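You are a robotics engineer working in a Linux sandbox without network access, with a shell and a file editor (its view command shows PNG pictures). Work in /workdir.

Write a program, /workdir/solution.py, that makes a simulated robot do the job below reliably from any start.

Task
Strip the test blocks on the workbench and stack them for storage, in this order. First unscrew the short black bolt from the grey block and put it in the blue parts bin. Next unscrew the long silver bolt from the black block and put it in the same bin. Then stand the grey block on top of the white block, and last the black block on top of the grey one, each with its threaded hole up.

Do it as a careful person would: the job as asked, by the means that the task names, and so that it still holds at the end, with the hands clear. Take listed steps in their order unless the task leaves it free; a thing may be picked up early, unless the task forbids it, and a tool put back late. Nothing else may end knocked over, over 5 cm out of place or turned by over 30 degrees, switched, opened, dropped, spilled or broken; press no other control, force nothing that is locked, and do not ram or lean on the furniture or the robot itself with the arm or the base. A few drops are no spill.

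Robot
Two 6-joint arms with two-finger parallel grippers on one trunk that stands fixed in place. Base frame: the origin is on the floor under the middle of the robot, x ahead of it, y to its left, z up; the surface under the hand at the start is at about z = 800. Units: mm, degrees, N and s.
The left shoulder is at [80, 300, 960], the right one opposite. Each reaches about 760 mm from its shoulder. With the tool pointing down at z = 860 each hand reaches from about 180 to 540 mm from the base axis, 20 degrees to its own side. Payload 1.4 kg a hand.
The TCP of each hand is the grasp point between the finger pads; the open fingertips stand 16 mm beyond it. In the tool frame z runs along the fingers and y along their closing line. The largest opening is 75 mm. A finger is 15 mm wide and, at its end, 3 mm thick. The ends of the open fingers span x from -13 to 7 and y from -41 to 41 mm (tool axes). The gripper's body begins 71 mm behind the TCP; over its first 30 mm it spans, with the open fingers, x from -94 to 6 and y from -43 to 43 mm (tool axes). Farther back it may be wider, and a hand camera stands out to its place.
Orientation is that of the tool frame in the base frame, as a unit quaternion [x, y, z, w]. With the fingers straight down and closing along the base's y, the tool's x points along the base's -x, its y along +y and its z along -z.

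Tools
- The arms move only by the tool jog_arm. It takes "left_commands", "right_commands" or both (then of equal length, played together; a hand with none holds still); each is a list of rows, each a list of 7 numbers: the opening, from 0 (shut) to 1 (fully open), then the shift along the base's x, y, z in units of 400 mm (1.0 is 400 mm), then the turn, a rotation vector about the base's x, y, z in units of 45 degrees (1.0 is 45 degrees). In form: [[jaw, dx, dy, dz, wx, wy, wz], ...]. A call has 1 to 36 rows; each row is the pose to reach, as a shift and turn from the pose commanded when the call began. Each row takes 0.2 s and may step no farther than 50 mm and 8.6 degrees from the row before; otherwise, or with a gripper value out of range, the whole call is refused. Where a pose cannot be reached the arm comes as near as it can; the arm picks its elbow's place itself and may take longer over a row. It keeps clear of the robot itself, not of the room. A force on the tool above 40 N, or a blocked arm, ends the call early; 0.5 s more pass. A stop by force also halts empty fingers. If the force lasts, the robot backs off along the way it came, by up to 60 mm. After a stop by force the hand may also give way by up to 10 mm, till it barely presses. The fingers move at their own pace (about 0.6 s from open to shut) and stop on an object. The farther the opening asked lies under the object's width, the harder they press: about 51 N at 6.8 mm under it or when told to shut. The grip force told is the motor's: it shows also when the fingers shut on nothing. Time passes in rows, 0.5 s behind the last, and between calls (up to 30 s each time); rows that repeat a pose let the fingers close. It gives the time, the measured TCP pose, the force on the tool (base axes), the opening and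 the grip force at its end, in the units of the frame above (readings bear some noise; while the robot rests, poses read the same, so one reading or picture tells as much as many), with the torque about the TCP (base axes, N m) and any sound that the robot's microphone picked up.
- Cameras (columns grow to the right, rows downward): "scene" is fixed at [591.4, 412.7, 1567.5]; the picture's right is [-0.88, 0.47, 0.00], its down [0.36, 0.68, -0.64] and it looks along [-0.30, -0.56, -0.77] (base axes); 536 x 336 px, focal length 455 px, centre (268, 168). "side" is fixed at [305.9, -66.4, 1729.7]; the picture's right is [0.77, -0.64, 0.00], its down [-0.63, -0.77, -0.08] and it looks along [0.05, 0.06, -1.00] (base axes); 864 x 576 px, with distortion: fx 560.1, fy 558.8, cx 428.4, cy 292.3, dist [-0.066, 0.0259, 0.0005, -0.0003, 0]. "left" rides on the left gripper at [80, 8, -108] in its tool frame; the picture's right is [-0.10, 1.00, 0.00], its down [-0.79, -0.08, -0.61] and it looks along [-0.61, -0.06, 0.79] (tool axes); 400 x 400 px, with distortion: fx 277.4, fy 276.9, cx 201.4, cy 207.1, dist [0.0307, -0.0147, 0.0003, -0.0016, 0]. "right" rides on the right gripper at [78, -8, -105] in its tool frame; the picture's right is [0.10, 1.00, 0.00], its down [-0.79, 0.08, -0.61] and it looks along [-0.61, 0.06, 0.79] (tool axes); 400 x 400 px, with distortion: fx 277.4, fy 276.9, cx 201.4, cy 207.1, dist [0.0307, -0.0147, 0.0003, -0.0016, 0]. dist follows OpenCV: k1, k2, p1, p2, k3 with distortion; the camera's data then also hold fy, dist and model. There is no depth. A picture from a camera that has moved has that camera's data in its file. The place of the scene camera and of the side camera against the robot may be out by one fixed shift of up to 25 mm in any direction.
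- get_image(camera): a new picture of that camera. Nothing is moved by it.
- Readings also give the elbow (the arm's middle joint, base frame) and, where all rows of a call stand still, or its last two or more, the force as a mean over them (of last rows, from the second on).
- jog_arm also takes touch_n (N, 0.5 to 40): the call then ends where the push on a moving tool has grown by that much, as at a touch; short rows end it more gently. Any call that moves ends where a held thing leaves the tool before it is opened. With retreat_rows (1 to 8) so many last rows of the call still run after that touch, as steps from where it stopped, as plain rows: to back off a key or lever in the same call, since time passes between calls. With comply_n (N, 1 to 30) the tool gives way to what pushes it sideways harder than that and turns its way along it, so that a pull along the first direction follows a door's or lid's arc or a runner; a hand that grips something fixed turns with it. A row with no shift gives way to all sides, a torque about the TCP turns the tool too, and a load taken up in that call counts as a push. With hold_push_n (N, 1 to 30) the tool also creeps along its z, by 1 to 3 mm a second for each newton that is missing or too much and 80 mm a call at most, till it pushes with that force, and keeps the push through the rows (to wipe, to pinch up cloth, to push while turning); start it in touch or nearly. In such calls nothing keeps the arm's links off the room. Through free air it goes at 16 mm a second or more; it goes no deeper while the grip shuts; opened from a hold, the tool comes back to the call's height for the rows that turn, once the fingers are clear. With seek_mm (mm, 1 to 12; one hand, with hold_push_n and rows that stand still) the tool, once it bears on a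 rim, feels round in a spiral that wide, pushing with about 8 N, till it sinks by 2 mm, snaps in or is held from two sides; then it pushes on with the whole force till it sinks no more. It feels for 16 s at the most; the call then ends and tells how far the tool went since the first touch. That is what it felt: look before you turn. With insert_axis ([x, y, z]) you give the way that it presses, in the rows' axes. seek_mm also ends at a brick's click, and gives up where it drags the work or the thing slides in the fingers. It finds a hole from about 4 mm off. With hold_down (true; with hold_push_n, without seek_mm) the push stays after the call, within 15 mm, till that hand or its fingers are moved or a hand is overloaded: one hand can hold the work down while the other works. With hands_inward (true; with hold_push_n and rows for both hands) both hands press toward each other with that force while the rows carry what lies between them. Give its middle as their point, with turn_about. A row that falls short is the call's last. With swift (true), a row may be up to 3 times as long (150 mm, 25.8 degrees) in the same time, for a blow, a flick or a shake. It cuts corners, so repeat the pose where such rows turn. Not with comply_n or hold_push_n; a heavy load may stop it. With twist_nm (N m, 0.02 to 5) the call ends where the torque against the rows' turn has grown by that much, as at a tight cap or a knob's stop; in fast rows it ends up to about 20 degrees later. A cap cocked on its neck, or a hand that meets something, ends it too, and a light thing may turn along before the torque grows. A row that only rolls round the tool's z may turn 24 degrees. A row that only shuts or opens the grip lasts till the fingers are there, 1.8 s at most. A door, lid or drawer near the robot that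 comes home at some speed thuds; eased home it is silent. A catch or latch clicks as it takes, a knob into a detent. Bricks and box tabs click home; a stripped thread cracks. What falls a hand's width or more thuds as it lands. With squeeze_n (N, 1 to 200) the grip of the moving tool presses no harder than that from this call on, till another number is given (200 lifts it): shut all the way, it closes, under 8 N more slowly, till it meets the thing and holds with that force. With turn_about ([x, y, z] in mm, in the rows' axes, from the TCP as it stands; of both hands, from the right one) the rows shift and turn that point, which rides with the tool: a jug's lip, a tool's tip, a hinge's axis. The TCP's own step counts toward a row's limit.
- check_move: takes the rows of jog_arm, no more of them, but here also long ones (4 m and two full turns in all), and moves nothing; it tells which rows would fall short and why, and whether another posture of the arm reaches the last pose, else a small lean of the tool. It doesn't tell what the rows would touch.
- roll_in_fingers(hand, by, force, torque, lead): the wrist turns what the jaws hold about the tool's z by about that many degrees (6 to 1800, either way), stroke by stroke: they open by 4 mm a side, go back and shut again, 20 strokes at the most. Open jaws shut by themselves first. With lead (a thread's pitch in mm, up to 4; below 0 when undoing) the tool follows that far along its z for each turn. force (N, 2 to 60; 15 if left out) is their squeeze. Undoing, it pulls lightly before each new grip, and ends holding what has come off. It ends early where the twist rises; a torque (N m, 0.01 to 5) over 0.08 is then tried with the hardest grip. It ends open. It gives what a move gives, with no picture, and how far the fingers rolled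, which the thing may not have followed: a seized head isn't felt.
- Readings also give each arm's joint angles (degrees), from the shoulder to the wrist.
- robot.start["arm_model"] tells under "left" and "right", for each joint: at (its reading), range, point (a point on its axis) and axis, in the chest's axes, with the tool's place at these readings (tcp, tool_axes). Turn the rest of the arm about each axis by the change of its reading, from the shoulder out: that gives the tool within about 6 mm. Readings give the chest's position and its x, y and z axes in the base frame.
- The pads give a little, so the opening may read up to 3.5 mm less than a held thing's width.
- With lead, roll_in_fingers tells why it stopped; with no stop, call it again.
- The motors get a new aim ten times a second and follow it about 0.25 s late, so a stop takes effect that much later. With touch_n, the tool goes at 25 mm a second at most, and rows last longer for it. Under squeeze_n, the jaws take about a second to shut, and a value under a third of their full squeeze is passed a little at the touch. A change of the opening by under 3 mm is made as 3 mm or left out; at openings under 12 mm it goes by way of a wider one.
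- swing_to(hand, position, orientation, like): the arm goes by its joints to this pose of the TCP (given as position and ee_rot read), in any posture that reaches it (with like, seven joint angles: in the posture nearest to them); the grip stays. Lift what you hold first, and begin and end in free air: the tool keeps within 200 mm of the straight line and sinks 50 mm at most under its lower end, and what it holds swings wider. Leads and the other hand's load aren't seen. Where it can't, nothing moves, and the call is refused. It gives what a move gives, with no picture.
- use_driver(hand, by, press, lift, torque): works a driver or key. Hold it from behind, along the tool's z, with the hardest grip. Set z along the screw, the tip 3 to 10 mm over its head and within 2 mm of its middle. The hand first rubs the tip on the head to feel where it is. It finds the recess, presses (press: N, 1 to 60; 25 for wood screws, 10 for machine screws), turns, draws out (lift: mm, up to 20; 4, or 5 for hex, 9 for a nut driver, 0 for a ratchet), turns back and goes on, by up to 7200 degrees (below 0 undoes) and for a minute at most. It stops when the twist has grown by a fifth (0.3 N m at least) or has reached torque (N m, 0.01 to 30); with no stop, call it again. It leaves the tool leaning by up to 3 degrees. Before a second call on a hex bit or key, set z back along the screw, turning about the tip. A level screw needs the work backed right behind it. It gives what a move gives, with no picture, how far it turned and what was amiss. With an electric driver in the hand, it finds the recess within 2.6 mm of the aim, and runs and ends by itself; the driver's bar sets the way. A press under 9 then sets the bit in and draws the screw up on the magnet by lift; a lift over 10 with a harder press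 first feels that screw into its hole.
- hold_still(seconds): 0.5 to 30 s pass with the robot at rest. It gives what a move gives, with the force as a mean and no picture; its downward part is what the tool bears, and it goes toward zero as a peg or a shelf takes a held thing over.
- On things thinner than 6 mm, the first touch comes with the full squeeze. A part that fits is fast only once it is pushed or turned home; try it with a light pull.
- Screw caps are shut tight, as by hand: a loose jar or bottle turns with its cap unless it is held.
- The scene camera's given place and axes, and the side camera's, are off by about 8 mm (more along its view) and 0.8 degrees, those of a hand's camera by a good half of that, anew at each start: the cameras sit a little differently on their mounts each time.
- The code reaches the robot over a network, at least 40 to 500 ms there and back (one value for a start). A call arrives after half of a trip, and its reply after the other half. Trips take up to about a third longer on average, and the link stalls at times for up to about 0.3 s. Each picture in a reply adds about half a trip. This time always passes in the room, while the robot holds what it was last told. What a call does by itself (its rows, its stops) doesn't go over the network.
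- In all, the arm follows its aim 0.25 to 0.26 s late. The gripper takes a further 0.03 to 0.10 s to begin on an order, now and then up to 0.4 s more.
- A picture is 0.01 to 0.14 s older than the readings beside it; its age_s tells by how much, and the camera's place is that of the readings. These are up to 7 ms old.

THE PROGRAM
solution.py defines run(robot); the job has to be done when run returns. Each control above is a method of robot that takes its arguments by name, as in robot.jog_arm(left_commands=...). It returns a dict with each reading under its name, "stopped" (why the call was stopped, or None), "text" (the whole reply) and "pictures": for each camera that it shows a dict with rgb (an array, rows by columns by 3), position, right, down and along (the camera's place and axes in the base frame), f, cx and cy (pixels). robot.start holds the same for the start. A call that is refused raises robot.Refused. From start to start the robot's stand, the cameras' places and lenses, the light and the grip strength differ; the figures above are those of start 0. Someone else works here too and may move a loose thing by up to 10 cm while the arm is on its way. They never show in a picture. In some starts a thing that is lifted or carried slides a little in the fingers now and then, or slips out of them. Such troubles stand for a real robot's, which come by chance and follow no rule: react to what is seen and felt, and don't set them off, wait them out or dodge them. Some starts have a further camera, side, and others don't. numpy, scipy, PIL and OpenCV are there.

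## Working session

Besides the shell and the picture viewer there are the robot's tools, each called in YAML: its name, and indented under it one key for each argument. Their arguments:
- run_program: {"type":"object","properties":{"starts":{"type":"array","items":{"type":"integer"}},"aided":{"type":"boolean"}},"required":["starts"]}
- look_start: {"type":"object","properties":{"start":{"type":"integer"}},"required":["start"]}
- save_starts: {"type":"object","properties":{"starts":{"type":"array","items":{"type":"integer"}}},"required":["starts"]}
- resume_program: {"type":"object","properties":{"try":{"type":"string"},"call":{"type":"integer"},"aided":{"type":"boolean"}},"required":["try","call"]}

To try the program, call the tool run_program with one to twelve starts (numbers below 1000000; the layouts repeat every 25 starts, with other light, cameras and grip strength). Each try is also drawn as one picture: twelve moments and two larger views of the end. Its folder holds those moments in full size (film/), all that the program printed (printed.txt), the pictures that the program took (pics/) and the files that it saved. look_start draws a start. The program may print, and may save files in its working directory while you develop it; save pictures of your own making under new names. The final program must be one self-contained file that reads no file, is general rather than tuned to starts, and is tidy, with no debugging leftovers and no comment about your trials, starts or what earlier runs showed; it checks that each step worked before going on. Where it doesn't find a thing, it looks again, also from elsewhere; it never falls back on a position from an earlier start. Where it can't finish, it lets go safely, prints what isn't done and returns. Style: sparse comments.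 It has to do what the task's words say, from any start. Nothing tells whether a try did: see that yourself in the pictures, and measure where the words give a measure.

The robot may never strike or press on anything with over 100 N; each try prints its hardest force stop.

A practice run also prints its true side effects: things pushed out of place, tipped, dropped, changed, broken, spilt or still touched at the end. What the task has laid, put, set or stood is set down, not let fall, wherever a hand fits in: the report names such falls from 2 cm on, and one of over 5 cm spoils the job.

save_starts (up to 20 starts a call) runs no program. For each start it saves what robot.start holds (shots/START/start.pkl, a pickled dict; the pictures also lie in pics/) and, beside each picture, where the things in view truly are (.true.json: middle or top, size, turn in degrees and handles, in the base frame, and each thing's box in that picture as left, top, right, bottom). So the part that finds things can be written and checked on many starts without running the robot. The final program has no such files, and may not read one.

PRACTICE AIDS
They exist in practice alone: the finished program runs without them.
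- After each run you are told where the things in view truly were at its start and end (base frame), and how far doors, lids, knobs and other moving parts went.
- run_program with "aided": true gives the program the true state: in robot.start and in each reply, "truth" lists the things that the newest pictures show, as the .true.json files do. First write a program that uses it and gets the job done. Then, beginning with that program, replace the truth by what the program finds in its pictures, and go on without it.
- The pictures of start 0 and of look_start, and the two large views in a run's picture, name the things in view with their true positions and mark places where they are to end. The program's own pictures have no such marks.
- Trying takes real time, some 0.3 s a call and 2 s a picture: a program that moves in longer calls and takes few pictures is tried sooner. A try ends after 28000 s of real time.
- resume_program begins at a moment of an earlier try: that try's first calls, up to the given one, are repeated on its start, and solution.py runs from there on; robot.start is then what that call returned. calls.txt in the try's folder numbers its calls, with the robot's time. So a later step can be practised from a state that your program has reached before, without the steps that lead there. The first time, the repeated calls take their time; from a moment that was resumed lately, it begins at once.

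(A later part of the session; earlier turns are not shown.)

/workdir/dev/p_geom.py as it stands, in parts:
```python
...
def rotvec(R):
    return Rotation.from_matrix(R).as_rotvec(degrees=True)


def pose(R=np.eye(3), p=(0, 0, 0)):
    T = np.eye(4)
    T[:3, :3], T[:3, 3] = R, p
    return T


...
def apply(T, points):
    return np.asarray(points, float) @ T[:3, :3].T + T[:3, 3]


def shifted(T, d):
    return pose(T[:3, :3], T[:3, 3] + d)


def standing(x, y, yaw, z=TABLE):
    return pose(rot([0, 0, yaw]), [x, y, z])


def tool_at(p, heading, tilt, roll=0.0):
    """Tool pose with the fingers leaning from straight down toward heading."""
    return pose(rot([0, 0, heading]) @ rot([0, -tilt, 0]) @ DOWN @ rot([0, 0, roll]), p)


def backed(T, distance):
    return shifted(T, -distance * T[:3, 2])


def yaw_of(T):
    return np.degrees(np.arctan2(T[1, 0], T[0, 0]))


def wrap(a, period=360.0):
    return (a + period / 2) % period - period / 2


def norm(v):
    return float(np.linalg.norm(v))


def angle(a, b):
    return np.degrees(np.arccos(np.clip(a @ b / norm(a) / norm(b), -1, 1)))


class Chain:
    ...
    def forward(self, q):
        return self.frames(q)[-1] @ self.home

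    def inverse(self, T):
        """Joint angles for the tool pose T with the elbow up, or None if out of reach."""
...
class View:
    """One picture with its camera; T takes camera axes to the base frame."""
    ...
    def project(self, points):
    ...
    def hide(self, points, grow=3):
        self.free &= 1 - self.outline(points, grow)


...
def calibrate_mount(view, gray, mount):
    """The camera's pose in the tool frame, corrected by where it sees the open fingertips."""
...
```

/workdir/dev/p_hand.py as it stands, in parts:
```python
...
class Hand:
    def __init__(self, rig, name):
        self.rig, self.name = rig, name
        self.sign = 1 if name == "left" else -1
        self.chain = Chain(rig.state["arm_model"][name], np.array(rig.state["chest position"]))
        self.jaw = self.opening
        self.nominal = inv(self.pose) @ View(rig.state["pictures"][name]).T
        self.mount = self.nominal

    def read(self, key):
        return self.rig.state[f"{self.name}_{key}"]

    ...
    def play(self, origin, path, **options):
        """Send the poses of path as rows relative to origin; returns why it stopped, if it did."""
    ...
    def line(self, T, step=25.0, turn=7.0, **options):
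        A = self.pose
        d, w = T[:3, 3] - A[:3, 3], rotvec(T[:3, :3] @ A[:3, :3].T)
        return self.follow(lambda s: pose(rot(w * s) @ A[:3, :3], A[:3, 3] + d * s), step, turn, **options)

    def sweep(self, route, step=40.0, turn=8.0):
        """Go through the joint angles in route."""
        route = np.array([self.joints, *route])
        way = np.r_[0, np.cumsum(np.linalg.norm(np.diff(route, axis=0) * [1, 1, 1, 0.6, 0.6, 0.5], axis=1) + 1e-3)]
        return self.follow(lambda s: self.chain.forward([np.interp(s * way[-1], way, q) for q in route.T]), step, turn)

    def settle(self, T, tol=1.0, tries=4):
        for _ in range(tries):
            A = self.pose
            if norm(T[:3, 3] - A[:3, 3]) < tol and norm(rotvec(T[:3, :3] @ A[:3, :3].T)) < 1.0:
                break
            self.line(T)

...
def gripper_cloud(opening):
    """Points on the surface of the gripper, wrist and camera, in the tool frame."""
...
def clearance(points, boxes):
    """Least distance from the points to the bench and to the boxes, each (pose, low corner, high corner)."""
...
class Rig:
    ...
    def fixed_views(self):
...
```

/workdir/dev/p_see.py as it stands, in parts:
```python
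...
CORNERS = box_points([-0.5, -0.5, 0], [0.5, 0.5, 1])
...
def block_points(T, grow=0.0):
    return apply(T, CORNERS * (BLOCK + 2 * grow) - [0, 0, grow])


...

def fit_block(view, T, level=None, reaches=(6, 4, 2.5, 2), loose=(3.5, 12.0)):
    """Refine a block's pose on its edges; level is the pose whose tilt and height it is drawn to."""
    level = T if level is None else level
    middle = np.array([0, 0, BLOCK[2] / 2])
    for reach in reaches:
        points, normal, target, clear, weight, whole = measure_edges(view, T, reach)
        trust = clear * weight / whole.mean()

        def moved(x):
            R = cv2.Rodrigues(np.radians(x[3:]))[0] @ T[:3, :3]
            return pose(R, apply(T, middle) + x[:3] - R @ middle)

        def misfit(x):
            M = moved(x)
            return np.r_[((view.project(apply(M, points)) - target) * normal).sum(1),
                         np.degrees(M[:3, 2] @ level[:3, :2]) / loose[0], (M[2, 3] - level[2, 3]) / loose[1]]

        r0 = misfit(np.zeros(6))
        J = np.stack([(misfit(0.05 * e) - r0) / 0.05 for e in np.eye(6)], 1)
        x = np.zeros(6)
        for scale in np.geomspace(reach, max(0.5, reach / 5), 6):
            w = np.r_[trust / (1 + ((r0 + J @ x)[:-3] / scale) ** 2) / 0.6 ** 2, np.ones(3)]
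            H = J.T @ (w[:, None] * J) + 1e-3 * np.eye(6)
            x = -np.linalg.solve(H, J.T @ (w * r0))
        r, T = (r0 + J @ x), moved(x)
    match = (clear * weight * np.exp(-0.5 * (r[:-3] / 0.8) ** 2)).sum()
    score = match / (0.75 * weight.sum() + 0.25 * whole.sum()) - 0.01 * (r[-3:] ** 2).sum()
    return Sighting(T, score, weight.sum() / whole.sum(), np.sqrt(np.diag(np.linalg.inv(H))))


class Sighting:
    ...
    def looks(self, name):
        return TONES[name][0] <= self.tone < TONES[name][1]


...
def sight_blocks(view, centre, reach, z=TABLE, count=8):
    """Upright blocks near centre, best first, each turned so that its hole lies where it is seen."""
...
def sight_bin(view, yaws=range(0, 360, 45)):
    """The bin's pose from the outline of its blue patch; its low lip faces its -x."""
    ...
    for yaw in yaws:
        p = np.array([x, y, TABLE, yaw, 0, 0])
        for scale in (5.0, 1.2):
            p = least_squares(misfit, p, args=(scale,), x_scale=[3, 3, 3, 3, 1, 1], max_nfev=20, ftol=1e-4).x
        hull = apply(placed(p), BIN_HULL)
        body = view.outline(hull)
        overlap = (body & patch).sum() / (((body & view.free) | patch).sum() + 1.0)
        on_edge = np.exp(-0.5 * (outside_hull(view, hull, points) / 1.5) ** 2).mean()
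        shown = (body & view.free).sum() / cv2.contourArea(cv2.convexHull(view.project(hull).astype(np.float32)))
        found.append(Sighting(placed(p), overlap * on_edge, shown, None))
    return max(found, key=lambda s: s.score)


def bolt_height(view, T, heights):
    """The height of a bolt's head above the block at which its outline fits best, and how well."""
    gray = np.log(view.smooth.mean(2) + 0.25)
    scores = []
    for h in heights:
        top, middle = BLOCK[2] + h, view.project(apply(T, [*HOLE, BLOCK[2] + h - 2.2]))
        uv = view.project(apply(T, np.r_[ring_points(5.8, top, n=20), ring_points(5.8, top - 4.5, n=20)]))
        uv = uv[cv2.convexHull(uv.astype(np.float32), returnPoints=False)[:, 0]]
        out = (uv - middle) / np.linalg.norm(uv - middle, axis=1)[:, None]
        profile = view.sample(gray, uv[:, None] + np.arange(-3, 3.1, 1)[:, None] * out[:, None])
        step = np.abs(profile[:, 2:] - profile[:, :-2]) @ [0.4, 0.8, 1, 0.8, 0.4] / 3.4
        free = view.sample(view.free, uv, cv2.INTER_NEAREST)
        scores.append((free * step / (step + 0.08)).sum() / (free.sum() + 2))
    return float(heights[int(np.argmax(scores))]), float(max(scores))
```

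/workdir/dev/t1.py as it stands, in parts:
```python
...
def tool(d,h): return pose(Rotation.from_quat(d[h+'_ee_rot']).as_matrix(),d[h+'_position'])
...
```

```bash
cd /workdir/dev; python3 - <<'E'
s=open('p_see.py').read()
s=s[:s.index("def bolt_height")].rstrip()+"\n"
s=s.replace("""        shown = (body & view.free).sum() / cv2.contourArea(cv2.convexHull(view.project(hull).astype(np.float32)))""",
"""        shown = (body & view.free).sum() / (cv2.contourArea(cv2.convexHull(view.project(hull).astype(np.float32))) + 1)""")
s=s.replace("loose=(3.5, 12.0)):","loose=(3.5, 12.0, 90.0)):")
s=s.replace("""(M[2, 3] - level[2, 3]) / loose[1]]""","""(M[2, 3] - level[2, 3]) / loose[1],
                         wrap(yaw_of(inv(level) @ M), 90) / loose[2]]""")
s=s.replace("[:-3] / scale) ** 2) / 0.6 ** 2, np.ones(3)]","[:-4] / scale) ** 2) / 0.6 ** 2, np.ones(4)]").replace("(r[:-3] / 0.8)","(r[:-4] / 0.8)").replace("(r[-3:] ** 2)","(r[-4:] ** 2)")
s=s.replace("level is the pose whose tilt and height it is drawn to.","it is drawn to the tilt, height and yaw of level.")
s+='''

def track_block(view, T, level, loose=(2.0, 8.0, 20.0), reach=9.0):
    """Refit a block that is expected within some millimetres of T."""
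    right, down = view.T[:3, 0], view.T[:3, 1]
    starts = [T] + [shifted(T, reach * 0.7 * d) for d in (right, -right, down, -down)]
    fits = [fit_block(view, S, level, (9, 6, 4, 2.5, 2), loose) for S in starts]
    best = max(fits, key=lambda s: s.score)
    return max([best, fit_block(view, best.T, level, (4, 2.5, 2), loose)], key=lambda s: s.score)
'''
open('p_see.py','w').write(s)
E
cat > p_job.py <<'E'
from p_see import *
import itertools

STROKE = 184.0
BITE = 10.0  # how far the fingertips reach below the top of a bolt's head
NEAREST = 350.0  # blocks are not set down closer to the robot than this


def note(*a):
    pass


class Trouble(Exception):
    pass


def flat(T, z=TABLE):
    x, y, _ = apply(T, [0, 0, BLOCK[2] / 2])
    return standing(x, y, yaw_of(T), z)


def gap(A, B):
    return norm(A[:2, 3] - B[:2, 3])


def turned_like(T, other):
    """T or T turned by half a turn, whichever is nearer to other."""
    return T if T[:3, 0] @ other[:3, 0] >= 0 else T @ standing(0, 0, 180, 0)


def surface_points(lo, hi):
    grid = np.array(list(itertools.product(np.linspace(0, 1, 5), repeat=3)))
    return np.array(lo) + grid[(np.abs(grid - 0.5) == 0.5).any(1)] * (np.array(hi) - lo)


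BLOCK_BOX = (CORNERS[0] * BLOCK, CORNERS[7] * BLOCK)
BIN_WALLS = [(np.array(lo, float), np.array(hi, float)) for lo, hi in (
    ((-62, 43, 0), (69, 53, 75)), ((-62, -53, 0), (69, -43, 75)),
    ((53, -53, 0), (69, 53, 75)), ((-70, -53, 0), (-60, 53, 38)))]


class Job:
    def __init__(self, robot):
        self.rig = Rig(robot)
        self.hands = self.rig.hands
        self.where = {}
        self.stack = ["white"]
        self.heads = {name: head for name, (_, head) in BOLTS.items()}
        self.load = {hand: None for hand in self.hands}

    # Moving about

    def floor(self, name):
        return TABLE + BLOCK[2] * (self.stack.index(name) if name in self.stack else 0)

    def boxes(self, *skip):
        out = []
        for name, T in self.where.items():
            if name == "bin":
                out += [(T, lo, hi) for lo, hi in BIN_WALLS]
            elif name not in skip:
                out.append((T, *BLOCK_BOX))
                if name in self.heads:
                    out.append((T, *self.bolt_box(name)))
        return out

    def bolt_box(self, name):
        return np.r_[HOLE - 6.5, BLOCK[2]], np.r_[HOLE + 6.5, BLOCK[2] + self.heads[name]]

    def cloud(self, hand):
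        points = gripper_cloud(5 * round(max(hand.opening, hand.jaw) / 5))
        return points if self.load[hand] is None else np.r_[points, self.load[hand]]

    def raised(self, hand, q, share=1.0):
        """The joint angles q drawn toward a high, folded posture."""
        high = hand.chain.inverse(tool_at(hand.chain.points[0] * [1, 1, 0] + [270, 0, 1080], 0, 30))
        high[[0, 5]] = q[[0, 5]]
        return q + share * (high - q)

    def go(self, hand, T):
        """Move to T through free air, rising on the way as far as needed."""
        a, b = hand.joints, hand.chain.inverse(T)
        if b is None:
            raise Trouble("the place is out of reach")
        boxes, cloud = self.boxes(), self.cloud(hand)

        def probe(q):
            P = hand.chain.forward(q)
            return P[:3, 3], clearance(apply(P, cloud), boxes)

        ends, best = [probe(a), probe(b)], None
        for f, g in ((0, 0), (0.2, 0), (0, 0.2), (0.2, 0.2), (0.4, 0.4), (0.7, 0.7), (1, 1)):
            route = [a, self.raised(hand, a, f), self.raised(hand, b, g), b]
            spare = 99.0
            for p, q in zip(route, route[1:]):
                for t in np.linspace(0, 1, int(np.abs(q - p).max() / 3) + 2)[1:]:
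                    at, free = probe(p + t * (q - p))
                    spare = min(spare, free - min(35, *(c - 3 + 0.15 * norm(at - e) for e, c in ends)))
            if best is None or spare > best[0]:
                best = spare, route
            if spare >= 0:
                break
        note("go", hand.name, T[:3, 3], "spare", best[0], f, g)
        self.check(hand.sweep(best[1][1:]))

    def check(self, stopped):
        if stopped:
            raise Trouble(f"the arm was stopped ({stopped})")

    def move(self, hand, T, step=20.0, tol=1.2, tries=3):
        self.check(hand.line(T, step))
        hand.settle(T, tol, tries)

    def park(self, hand):
        T = tool_at([305, hand.sign * 415, 1080], hand.sign * 25, 30)
        if norm(hand.pose[:3, 3] - T[:3, 3]) > 30:
            self.go(hand, T)

    def take_turn(self, hand):
        for other in self.hands:
            if other is not hand:
                self.park(other)

    def view_pose(self, hand, point, distance=150):
        boxes, cloud = self.boxes(), self.cloud(hand)
        for back, tilt in itertools.product((distance, distance + 40, distance + 90), range(15, 61, 5)):
            T = backed(tool_at(point, hand.heading(point), tilt), back)
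            if hand.margin(T) > 5 and clearance(apply(T, cloud), boxes) > 35:
                return T
        raise Trouble("there is no place to look from")

    # Looking

    def calibrate(self):
        for hand in self.hands:
            self.check(hand.line(shifted(hand.pose, [-20, 0, 80])))
        for hand in self.hands:
            gray = View(self.rig.state["pictures"][hand.name]).rgb.mean(2)
            for y, heading in ((400, 0), (330, 10), (460, -10)):
                self.go(hand, tool_at([340, hand.sign * y, 1000], hand.sign * heading, 5))
                view = hand.look()
                gray = np.maximum(gray, view.rgb.mean(2))
                mount = calibrate_mount(view, view.rgb.mean(2), hand.nominal)
                mount = calibrate_mount(view, gray, hand.nominal) if mount is None else mount
                if mount is not None:
                    hand.mount = mount
                    break
            note("mount", hand.name, hand.mount[:3, 3] - hand.nominal[:3, 3])

    def survey(self, names=("white", "grey", "black", "bin")):
        """Find the named things with all cameras, from further places if need be."""
        votes = {name: [] for name in names}
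        for x, y, heading in ((300, 160, -25), (300, 300, -10), (260, 260, -45), (330, 40, -15)):
            for hand in self.hands:
                self.take_turn(hand)
                self.go(hand, tool_at([x, hand.sign * y, 1070], hand.sign * heading, 22))
                self.collect(hand.look(), votes, 1.0)
            self.park(hand)
            for view in self.rig.fixed_views():
                self.collect(view, votes, 0.6)
            missing = [name for name in names if not self.elect(name, votes[name])]
            if not missing:
                return
        raise Trouble("cannot find: " + ", ".join(missing))

    def collect(self, view, votes, weight):
        if "bin" in votes:
            seen = sight_bin(view)
            if seen and seen.shown > 0.5 and seen.score > 0.6:
                votes["bin"].append((weight * (seen.score - 0.5) * seen.shown, seen.T))
        blocks = [name for name in votes if name != "bin"]
        for z in {self.floor(name) for name in blocks}:
            for seen in sight_blocks(view, *WORK_AREA, z):
                for name in blocks:
                    if self.floor(name) == z and seen.looks(name) and seen.shown > 0.6 and seen.hole > 0.07:
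                        votes[name].append((weight * max(seen.score - 0.45, 0.01) * seen.shown, seen.T))

    def elect(self, name, votes):
        groups = [[v for v in votes if gap(v[1], T) < 55] for _, T in votes]
        group = max(groups, key=lambda g: sum(w for w, _ in g), default=[])
        note("elect", name, [(round(w, 2), T[:2, 3].round(), round(yaw_of(T))) for w, T in votes])
        if sum(w for w, _ in group) < 0.15:
            return False
        x, y = np.average([T[:2, 3] for _, T in group], 0, [w for w, _ in group])
        self.update(name, standing(x, y, yaw_of(max(group, key=lambda v: v[0])[1])))
        return True

    def update(self, name, T):
        T = flat(T, self.floor(name))
        if name in self.stack and name in self.where:
            for other in self.stack:
                if other != name:
                    self.where[other] = shifted(self.where[other], T[:3, 3] - self.where[name][:3, 3])
        self.where[name] = T

    def spot(self, view, name, reach=140):
        """A block near its last known place in this view, or None."""
        for r in (35, reach):
            for seen in sight_blocks(view, self.where[name][:2, 3], r, self.floor(name), 5):
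                note("spot", name, r, seen.T[:3, 3], yaw_of(seen.T), np.degrees(seen.T[:2, 2]), "s", seen.score, seen.shown, seen.tone, seen.hole)
                if seen.looks(name) and seen.score > 0.52 and seen.shown > 0.6 and seen.hole > 0.07:
                    return seen.T
        return None

    def locate(self, hand, name):
        """Look at a block from near by; returns its pose as this hand's readings have it."""
        self.take_turn(hand)
        for attempt in range(4):
            before = self.where[name]
            self.go(hand, self.view_pose(hand, apply(before, [0, 0, 45]), 150 + 30 * attempt))
            T = self.spot(hand.look(), name)
            if T is not None:
                self.update(name, T)
                if gap(T, before) < 45:
                    return T
            elif attempt % 2:
                self.survey([name])
        raise Trouble(f"cannot find the {name} block")

    def track(self, view, name, T, level=None, loose=(2.0, 8.0, 20.0)):
        """Follow a block from one picture to the next."""
        seen = track_block(view, T, T if level is None else level, loose)
        note("track", name, seen.T[:3, 3] - T[:3, 3], wrap(yaw_of(seen.T) - yaw_of(T)), np.degrees(seen.T[:2, 2]), "s", seen.score, seen.shown)
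        if seen.score > 0.5 and seen.shown > 0.2:
            self.update(name, seen.T)
            return seen.T
        again = self.spot(view, name)
        if again is None:
            raise Trouble(f"lost sight of the {name} block")
        self.update(name, again)
        if gap(again, T) > 25 or abs(wrap(yaw_of(again) - yaw_of(T), 180)) > 20:
            raise Trouble(f"the {name} block has moved")
        return turned_like(again, T)

    # Carrying blocks

    def grips(self, name):
        """Tool poses in a block's frame, with their width and a liking."""
        for heading, tilt, height in itertools.product((0, 90, 180, 270), range(0, 56, 5), (36, 46)):
            width = BLOCK[1] if heading % 180 == 0 else BLOCK[0]
            liking = -0.5 * (width - BLOCK[0]) - 0.12 * abs(tilt - 25) - 0.1 * (height - 36)
            G = tool_at([0, 0, height], heading, tilt)
            if name not in self.heads or clearance(apply(shifted(G, [0, 0, TABLE]), gripper_cloud(75)),
                                                   [(standing(0, 0, 0), *self.bolt_box(name))]) > 8:
                yield G, width, liking

    def ease(self, hand, G, boxes, above):
        """How comfortably the open hand can be at G and come there; below zero it can't."""
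        poses = [G, shifted(G, [0, 0, above]), backed(G, 60), backed(G, 115)]
        margin = min(hand.margin(G) - 6, hand.margin(poses[1]) - 3, hand.margin(poses[3]) - 1)
        if margin < 0:
            return margin
        room = min(clearance(apply(T, gripper_cloud(75)), boxes) for T in poses) - 7
        return min(margin, room) if room < 0 else min(margin, 12) + min(room, 12)

    def plan_carry(self, hand, name, targets, above):
        """The best (score, grip, width, target) to take a block to one of the (pose, liking) targets."""
        boxes, best = self.boxes(name), None
        for G, width, liking in self.grips(name):
            first = self.ease(hand, self.where[name] @ G, boxes, 25)
            for target, bonus in targets if first >= 0 else []:
                if best is None or first + 24 + liking + bonus > best[0]:
                    second = self.ease(hand, target @ G, boxes, above)
                    if second >= 0 and (best is None or first + second + liking + bonus > best[0]):
                        best = first + second + liking + bonus, G, width, target
        return best

    def pick(self, hand, name, T, grip, width):
        """Grip the block seen at T and lift it; returns its pose in the tool frame."""
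        hand.jaw = FULL
        self.go(hand, backed(T @ grip, 115))
        for back in (72, 25, 0):
            T = self.track(hand.look(), name, T, loose=(3.0, 10.0, 20.0) if back > 50 else (1.5, 8.0, 10.0))
            self.move(hand, backed(T @ grip, back))
        hand.grip(0, squeeze_n=200)
        note("pick", name, width, hand.opening)
        if abs(hand.opening - width + 1) > 4:
            raise Trouble(f"the grip on the {name} block failed")
        held = inv(hand.pose) @ T
        self.load[hand] = apply(held, surface_points(*BLOCK_BOX))
        if name in self.stack:
            self.stack.remove(name)
        self.last = self.where.pop(name)
        self.check(hand.line(shifted(hand.pose, [0, 0, 30]), 12))
        return self.held_pose(hand, hand.look(), held)

    def held_pose(self, hand, view, held):
        if hand.opening < BLOCK[0] - 6:
            raise Trouble("the block slipped out of the fingers")
        T = view.tool @ held
        seen = track_block(view, T, T, (6.0, 8.0, 3.0))
        now = inv(view.tool) @ seen.T
        note("held", apply(now, [0, 0, 33]) - apply(held, [0, 0, 33]), rotvec(now[:3, :3] @ held[:3, :3].T), "s", seen.score, seen.shown)
        held = now if seen.score > 0.45 else held
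        self.load[hand] = apply(held, surface_points(*BLOCK_BOX))
        view.hide(block_points(view.tool @ held), 3)
        return held

    def lower(self, hand, most):
        """Sink until the load rests on something; returns whether it does."""
        top, sent = hand.pose[2, 3], 0.0
        while top - hand.pose[2, 3] < most:
            self.check(hand.line(shifted(hand.pose, [0, 0, -4]), 2.0))
            sent += 4
            note("lower", sent, top - hand.pose[2, 3], hand.read("force"))
            if sent - (top - hand.pose[2, 3]) > 7:
                return True
        return False

    def let_go(self, hand, width=FULL, back=100):
        hand.grip(width)
        self.load[hand] = None
        T = hand.pose
        self.check(hand.line(shifted(backed(T, back), [0, 0, 6]), 15))

    def shift_block(self, hand, name, T, plan):
        """Carry a block to a free place on the bench."""
        _, grip, width, target = plan
        held = self.pick(hand, name, T, grip, width)
        down = pose(T[:3, :3] @ self.last[:3, :3].T @ target[:3, :3], [*target[:2, 3], T[2, 3]])
        self.go(hand, shifted(down @ inv(held), [0, 0, 30]))
        held = self.held_pose(hand, hand.look(), held)
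        self.move(hand, shifted(down @ inv(held), [0, 0, 10]), 10)
        if not self.lower(hand, 35):
            raise Trouble(f"the {name} block found no footing")
        self.where[name] = flat(hand.pose @ held)
        self.let_go(hand)

    def free_places(self, name):
        """Poses on the bench that leave room around the block, nearest first."""
        T, boxes = self.where[name], self.boxes(name)
        body = surface_points(*BLOCK_BOX) + [0, 0, 60] * np.array([0, 0, 0])
        places = [standing(x, y, yaw_of(T)) for x in np.arange(NEAREST, 500, 15) for y in np.arange(-300, 301, 15)]
        for P in sorted(places, key=lambda P: gap(P, T)):
            if min(norm(np.maximum(np.maximum(lo - p, p - hi), 0)) for B, lo, hi in boxes
                   for p in [apply(inv(B), apply(P, [0, 0, 20]))]) > 78:
                yield P

    def stack_targets(self):
        base = self.where[self.stack[-1]]
        return [(base @ standing(0, 0, turn, BLOCK[2]), -8.0 * (turn % 180 > 0)) for turn in (0, 90, 180, 270)]

    def plan_stacking(self, name):
        plans = [(self.plan_carry(hand, name, self.stack_targets(), 30), hand) for hand in self.hands]
        return max((p for p in plans if p[0]), key=lambda p: p[0][0], default=(None, None))

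    def nearer_hand(self, name):
        return min(self.hands, key=lambda hand: norm(self.where[name][:2, 3] - hand.chain.points[0][:2]))

    def stack_block(self, name):
        base = self.stack[-1]
        self.locate(self.nearer_hand(base), base)
        plan, hand = self.plan_stacking(name)
        if plan is None:
            raise Trouble("no plan")
        T = self.locate(hand, name)
        plan = self.plan_carry(hand, name, self.stack_targets(), 30)
        if plan is None:
            raise Trouble("no plan")
        _, grip, width, target = plan
        note("stack plan", plan[0], hand.name, angle(grip[:3, 2], -UP), width, yaw_of(target))
        on_base = inv(self.where[base]) @ target
        held = self.pick(hand, name, T, grip, width)
        G = target @ inv(held)
        self.go(hand, backed(G, 115))
        B = self.where[base]
        for i, (back, above) in enumerate(((45, 12), (0, 12), (0, 6))):
            view = hand.look()
            held = self.held_pose(hand, view, held)
            B = self.track(view, base, B, loose=(3.0, 10.0, 10.0) if i == 0 else (1.0, 8.0, 2.0))
            self.move(hand, shifted(backed(B @ on_base @ inv(held), back), above * B[:3, 2]), 15)
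        if not self.lower(hand, 22):
            raise Trouble(f"the {name} block found no footing")
        self.where[name] = self.where[base] @ on_base
        self.stack.append(name)
        self.let_go(hand)
        view = hand.look()
        T = self.track(view, name, B @ on_base)
        view.hide(block_points(T))
        note("offset", (inv(self.track(view, base, B)) @ T)[:3, 3])

    # Bolts

    def screwing_margin(self, hand, T, name):
        p = apply(T, [*HOLE, BLOCK[2] + BOLTS[name][1] + 30])
        if norm(p[:2] - hand.chain.points[0][:2]) < 240:
            return -90.0
        return min(hand.margin(tool_at(p, hand.heading(p) + turn, 0)) for turn in (-STROKE / 2, 0, STROKE / 2))

    def plan_drop(self, hand, reach):
        """The best tool pose in the bin's frame to lay down a bolt that sticks out by reach."""
        B, boxes, cloud, best = self.where["bin"], self.boxes(), gripper_cloud(25), None
        for x, heading, tilt, lift in itertools.product((20, 0, -20), range(-45, 46, 15), range(10, 61, 10), (0, 12, 24)):
            local = backed(tool_at([x, 0, BIN_FLOOR + 2 + lift], heading, tilt), reach)
            liking = -0.6 * lift + 0.1 * min(tilt, 40) - 0.05 * abs(x - 10)
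            if best and liking + 26 < best[0]:
                continue
            G = B @ local
            way = [shifted(backed(G, d), [0, 0, d / 2]) for d in (0, 20, 40, 70)]
            margin = min(hand.margin(way[0]) - 7, hand.margin(way[-1]) - 2)
            if margin >= 0:
                room = min(clearance(apply(T, cloud), boxes) for T in way) - 4
                score = liking + min(margin, 10) + 2 * min(room, 8)
                if room >= 0 and (best is None or score > best[0]):
                    best = score, local, lift
        return best

    def strip(self, name):
        reach = BOLTS[name][0] + 16 - BITE
        drops = [(self.plan_drop(hand, reach), hand) for hand in self.hands]
        note("drops", [(h.name, d and (d[0], d[2])) for d, h in drops])
        drops = [d for d in drops if d[0]]
        if not drops:
            raise Trouble("the bin is out of reach")
        hand = max(drops, key=lambda d: d[0][0] + 10 * (self.screwing_margin(d[1], self.where[name], name) > 7))[1]
        T = self.locate(hand, name)
        if self.screwing_margin(hand, self.where[name], name) < 7:
            places = (P for P in self.free_places(name) if self.screwing_margin(hand, P, name) > 13)
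            plan = self.plan_carry(hand, name, [(P, -0.05 * gap(P, T)) for P in itertools.islice(places, 8)], 30)
            if plan is None:
                raise Trouble("no plan")
            note("shift", plan[0], plan[3][:3, 3], angle(plan[1][:3, 2], -UP), plan[2])
            self.shift_block(hand, name, T, plan)
            T = self.locate(hand, name)
        self.unscrew(hand, name, T)
        self.put_in_bin(hand, name, reach)

    def over_bolt(self, hand, T, name, axis, above=0.0):
        """The pose at which a stroke begins."""
        p = apply(T, [*HOLE, BLOCK[2] + self.heads[name]])
        lean = rot(np.degrees(np.cross(UP, axis)))
        R = lean @ tool_at(p, hand.heading(p) - STROKE / 2, 0)[:3, :3]
        return pose(R, p + axis * (16 - BITE + above))

    def unscrew(self, hand, name, T):
        hand.jaw = 34.0
        self.go(hand, self.over_bolt(hand, T, name, UP, 40))
        level = standing(0, 0, 0)
        axis = UP
        for above in (20, 0):
            T = self.track(hand.look(), name, T, level, (3.0, 10.0, 90.0))
            axis = T[:3, 2]
            self.move(hand, self.over_bolt(hand, T, name, axis, above))
        anchor, level = apply(T, [*HOLE, BLOCK[2]]), T
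        for stroke in range(60):
            for _ in range(3):
                view = hand.look()
                before, T = T, self.track(view, name, T, level, (1.5, 5.0, 90.0))
                axis = (3 * axis + T[:3, 2]) / norm(3 * axis + T[:3, 2])
                G = self.over_bolt(hand, T, name, axis)
                miss = (inv(view.tool) @ G)[:3, 3]
                hand.settle(G, 1.5, 2)
                if norm(miss) < 6:
                    break
            hand.grip(0, squeeze_n=20)
            note("stroke", stroke, miss, hand.opening, self.heads[name], yaw_of(T))
            if not 8 < hand.opening < 14.5:
                hand.grip(34.0)
                self.heads[name] = max(self.heads[name] - 2, BOLTS[name][1] - 2)
                continue
            A, hole = hand.pose, apply(T, [*HOLE, BLOCK[2]])
            pull = (anchor - hole) * [0.5, 0.5, 0]
            d = pull * min(1, 4 / (norm(pull) + 1e-6)) + axis * PITCH / 2
            self.check(hand.play(A, [pose(A[:3, :3] @ rot([0, 0, -STROKE * t]), A[:3, 3] + d * t) for t in np.arange(1, 13) / 12]))
            self.heads[name] += PITCH / 2
            if self.heads[name] - BOLTS[name][1] > 8 and self.comes_free(hand, name, T, A, axis):
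                return
            hand.grip(34.0)
            B = hand.pose
            self.check(hand.play(B, [pose(B[:3, :3] @ rot([0, 0, STROKE * t]), B[:3, 3] - d * t * [1, 1, 0]) for t in np.arange(1, 11) / 10]))
        raise Trouble("the bolt does not come out")

    def comes_free(self, hand, name, T, gripped, axis):
        """Pull the gripped bolt up a little and see whether the block stays behind."""
        B = hand.pose
        view = hand.look()
        T = track_block(view, shifted(T, (B - gripped)[:3, 3] * [1, 1, 0]), T, (3.0, 8.0, 20.0)).T
        depth = apply(inv(view.tool) @ T, [*HOLE, BLOCK[2]])[2]
        for lift in (8, 22):
            self.move(hand, shifted(B, lift * axis), 4.0, 2.0, 2)
            view = hand.look()
            rise = view.tool[:3, 3] - B[:3, 3]
            seen = max((track_block(view, S, S, (6.0, 8.0, 20.0)) for S in (T, shifted(T, rise))), key=lambda s: s.score)
            parted = apply(inv(view.tool) @ seen.T, [*HOLE, BLOCK[2]])[2] - depth
            note("pull", lift, rise, parted, seen.score, np.degrees(seen.T[:2, 2]), hand.opening, hand.read("force"))
            if parted < 0.6 * (rise @ axis) or hand.opening < 5:
                self.move(hand, B, 4.0, 1.5, 3)
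                return False
        del self.heads[name]
        self.load[hand] = np.array([[0, 0, z] for z in np.linspace(10, BOLTS[name][0] + 16 - BITE, 6)])
        hand.grip(0, squeeze_n=200)
        return True

    def put_in_bin(self, hand, name, reach):
        self.go(hand, self.view_pose(hand, apply(self.where["bin"], [-10, 0, 30]), 190))
        seen = sight_bin(hand.look())
        note("bin", seen.T[:3, 3], yaw_of(seen.T), np.degrees(seen.T[:2, 2]), seen.score, seen.shown)
        self.update("bin", seen.T)
        _, local, lift = self.plan_drop(hand, reach)
        note("drop", local[:3, 3], angle(local[:3, 2], -UP), lift)
        way = lambda B, d: shifted(backed(B @ local, d), [0, 0, d / 2])
        B = seen.T
        self.go(hand, way(B, 70))
        for d in (35, 8):
            seen = sight_bin(hand.look(), [yaw_of(B)])
            note("bin", seen.T[:3, 3], yaw_of(seen.T), np.degrees(seen.T[:2, 2]), seen.score, seen.shown)
            B = seen.T
            self.move(hand, way(B, d), 15)
        self.move(hand, shifted(way(B, 0), [0, 0, 5]), 10)
        hand.look()
        self.lower(hand, 12)
        hand.grip(22.0)
        self.load[hand] = None
        self.check(hand.line(way(B, 70), 15))
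        hand.look()


def run(robot):
    job = Job(robot)
    job.calibrate()
    job.survey()
    job.strip("grey")
    job.strip("black")
    job.stack_block("grey")
    job.stack_block("black")
    for hand in job.hands:
        job.park(hand)
E
cat > runner.py <<'E'
import sys,pickle,time,traceback
import numpy as np
import p_job,p_hand
np.set_printoptions(suppress=True,precision=1,linewidth=200)
def main(robot,fn=None):
    out=open('notes.txt','w'); views=[]; st={'n':0,'rig':None}; t0=time.time()
    def fmt(x):
        if isinstance(x,(float,np.floating)): return f'{x:.2f}'
        return str(x).replace('np.float64','').replace('array','')
    def note(*a):
        print(f"[{st['n']} {st['rig'].state['clock'] if st['rig'] else 0:.0f}s v{len(views)-1}]",*map(fmt,a),file=out,flush=True)
    p_job.note=note
    call=p_hand.Rig.call; last={}
    def mycall(self,tool,**kw):
        st['n']+=1; st['rig']=self
        r=call(self,tool,**kw)
        if r.get('stopped'): note('STOP',r['stopped'])
        extra=[k for k in r if 'sound' in k or 'short' in k or 'heard' in k]
        for k in extra: note('EXTRA',k,r[k])
        if 'truth' in r:
            T=[(t['name'],t['centre'],t['yaw'],t['tilt']) for t in r['truth'] if t['name'][:4] not in('dowe','pin ')]
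            new=[t for t in T if not any(t[0]==o[0] and np.linalg.norm(np.subtract(t[1],o[1]))<6 and abs(t[3]-o[3])<5 for o in last.get('T',[]))]
            if new: note('TRUTH',new); last['T']=[t if t in new else min(last['T'],key=lambda o:(o[0]!=t[0])*1e3+np.linalg.norm(np.subtract(t[1],o[1]))) for t in T]
        return r
    p_hand.Rig.call=mycall
    look=p_hand.Hand.look
    def mylook(self):
        v=look(self); views.append(dict(n=st['n'],hand=self.name,T=v.T.copy(),tool=v.tool.copy(),K=v.K,dist=v.dist,opening=self.opening,free=np.packbits(v.free),rgb=v.rgb.astype('u1'),truth=self.rig.state.get('truth'))); return v
    p_hand.Hand.look=mylook
    try: (fn or p_job.run)(robot)
    except Exception:
        note(traceback.format_exc()); print(traceback.format_exc()[-400:])
    finally:
        note('real time',time.time()-t0); pickle.dump(views,open('views.pkl','wb'))
E
cd ..; cat > solution.py <<'E'
import sys; sys.path.insert(0,'/workdir/dev')
import runner
def run(robot): runner.main(robot)
E
df -h /workdir | tail -1
```

```text
/dev/vda        252G  2.9G   79G   4% /
```

run_program:
  starts: [2]
  aided: true

```text
start 2: the program ran to its end; ended at 36 s after 20 calls; force stops 0; side effects: none; picture: runs/008_start2/film.png
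truly, at the start (base frame, mm): test block middle [430.0, 50.0, 834.0], turned -90.0 degrees; short bolt middle [422.0, 32.0, 870.0], turned -90.0 degrees; parts bin middle [589.0, -50.0, 838.0], turned -90.0 degrees; test block middle [430.0, -150.0, 834.0], turned -90.0 degrees; long bolt middle [422.0, -168.0, 880.0], turned -90.0 degrees; test block middle [550.0, 170.0, 834.0], turned -90.0 degrees; dowel pin middle [572.0, -629.0, 831.0], turned -90.0 degrees; dowel pin middle [572.0, -657.0, 831.0], turned -90.0 degrees; dowel pin middle [572.0, -685.0, 831.0], turned -90.0 degrees; pin rack middle [572.0, -685.0, 811.0], turned -90.0 degrees
truly, at the end (base frame, mm): test block middle [430.0, 50.0, 834.0], turned -90.0 degrees; short bolt middle [422.0, 32.0, 870.0], turned -90.0 degrees; parts bin middle [589.0, -50.0, 838.0], turned -90.0 degrees; test block middle [430.0, -150.0, 834.0], turned -90.0 degrees; long bolt middle [422.0, -168.0, 880.0], turned -90.0 degrees; test block middle [550.0, 170.0, 834.0], turned -90.0 degrees; dowel pin middle [572.0, -629.0, 831.0], turned -90.0 degrees; dowel pin middle [572.0, -657.0, 831.0], turned -90.0 degrees; vise release button middle [865.0, -23.0, 848.0], slid to -0.0 (shut 0.0, open 6.0)
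truly, parts that move: vise release button slides from 0 (shut) to 6 (open) mm: -0 at the start, -0 to -0 on the way, -0 at the end
ns)
           ~~~~~~~~~^^^^^^^^^^^^^^^^^^^^^^^^^
  File "/workdir/dev/p_hand.py", line 39, in play
    reply = self.rig.call("jog_arm", **{self.name + "_commands": rows}, **options)
  File "/workdir/dev/runner.py", line 21, in mycall
    T=[(t['name'],t['centre'],t['yaw'],t['tilt']) for t in r['truth'] if t['name'][:4] not in('dowe','pin ')]
                              ~^^^^^^^
KeyError: 'yaw'
```

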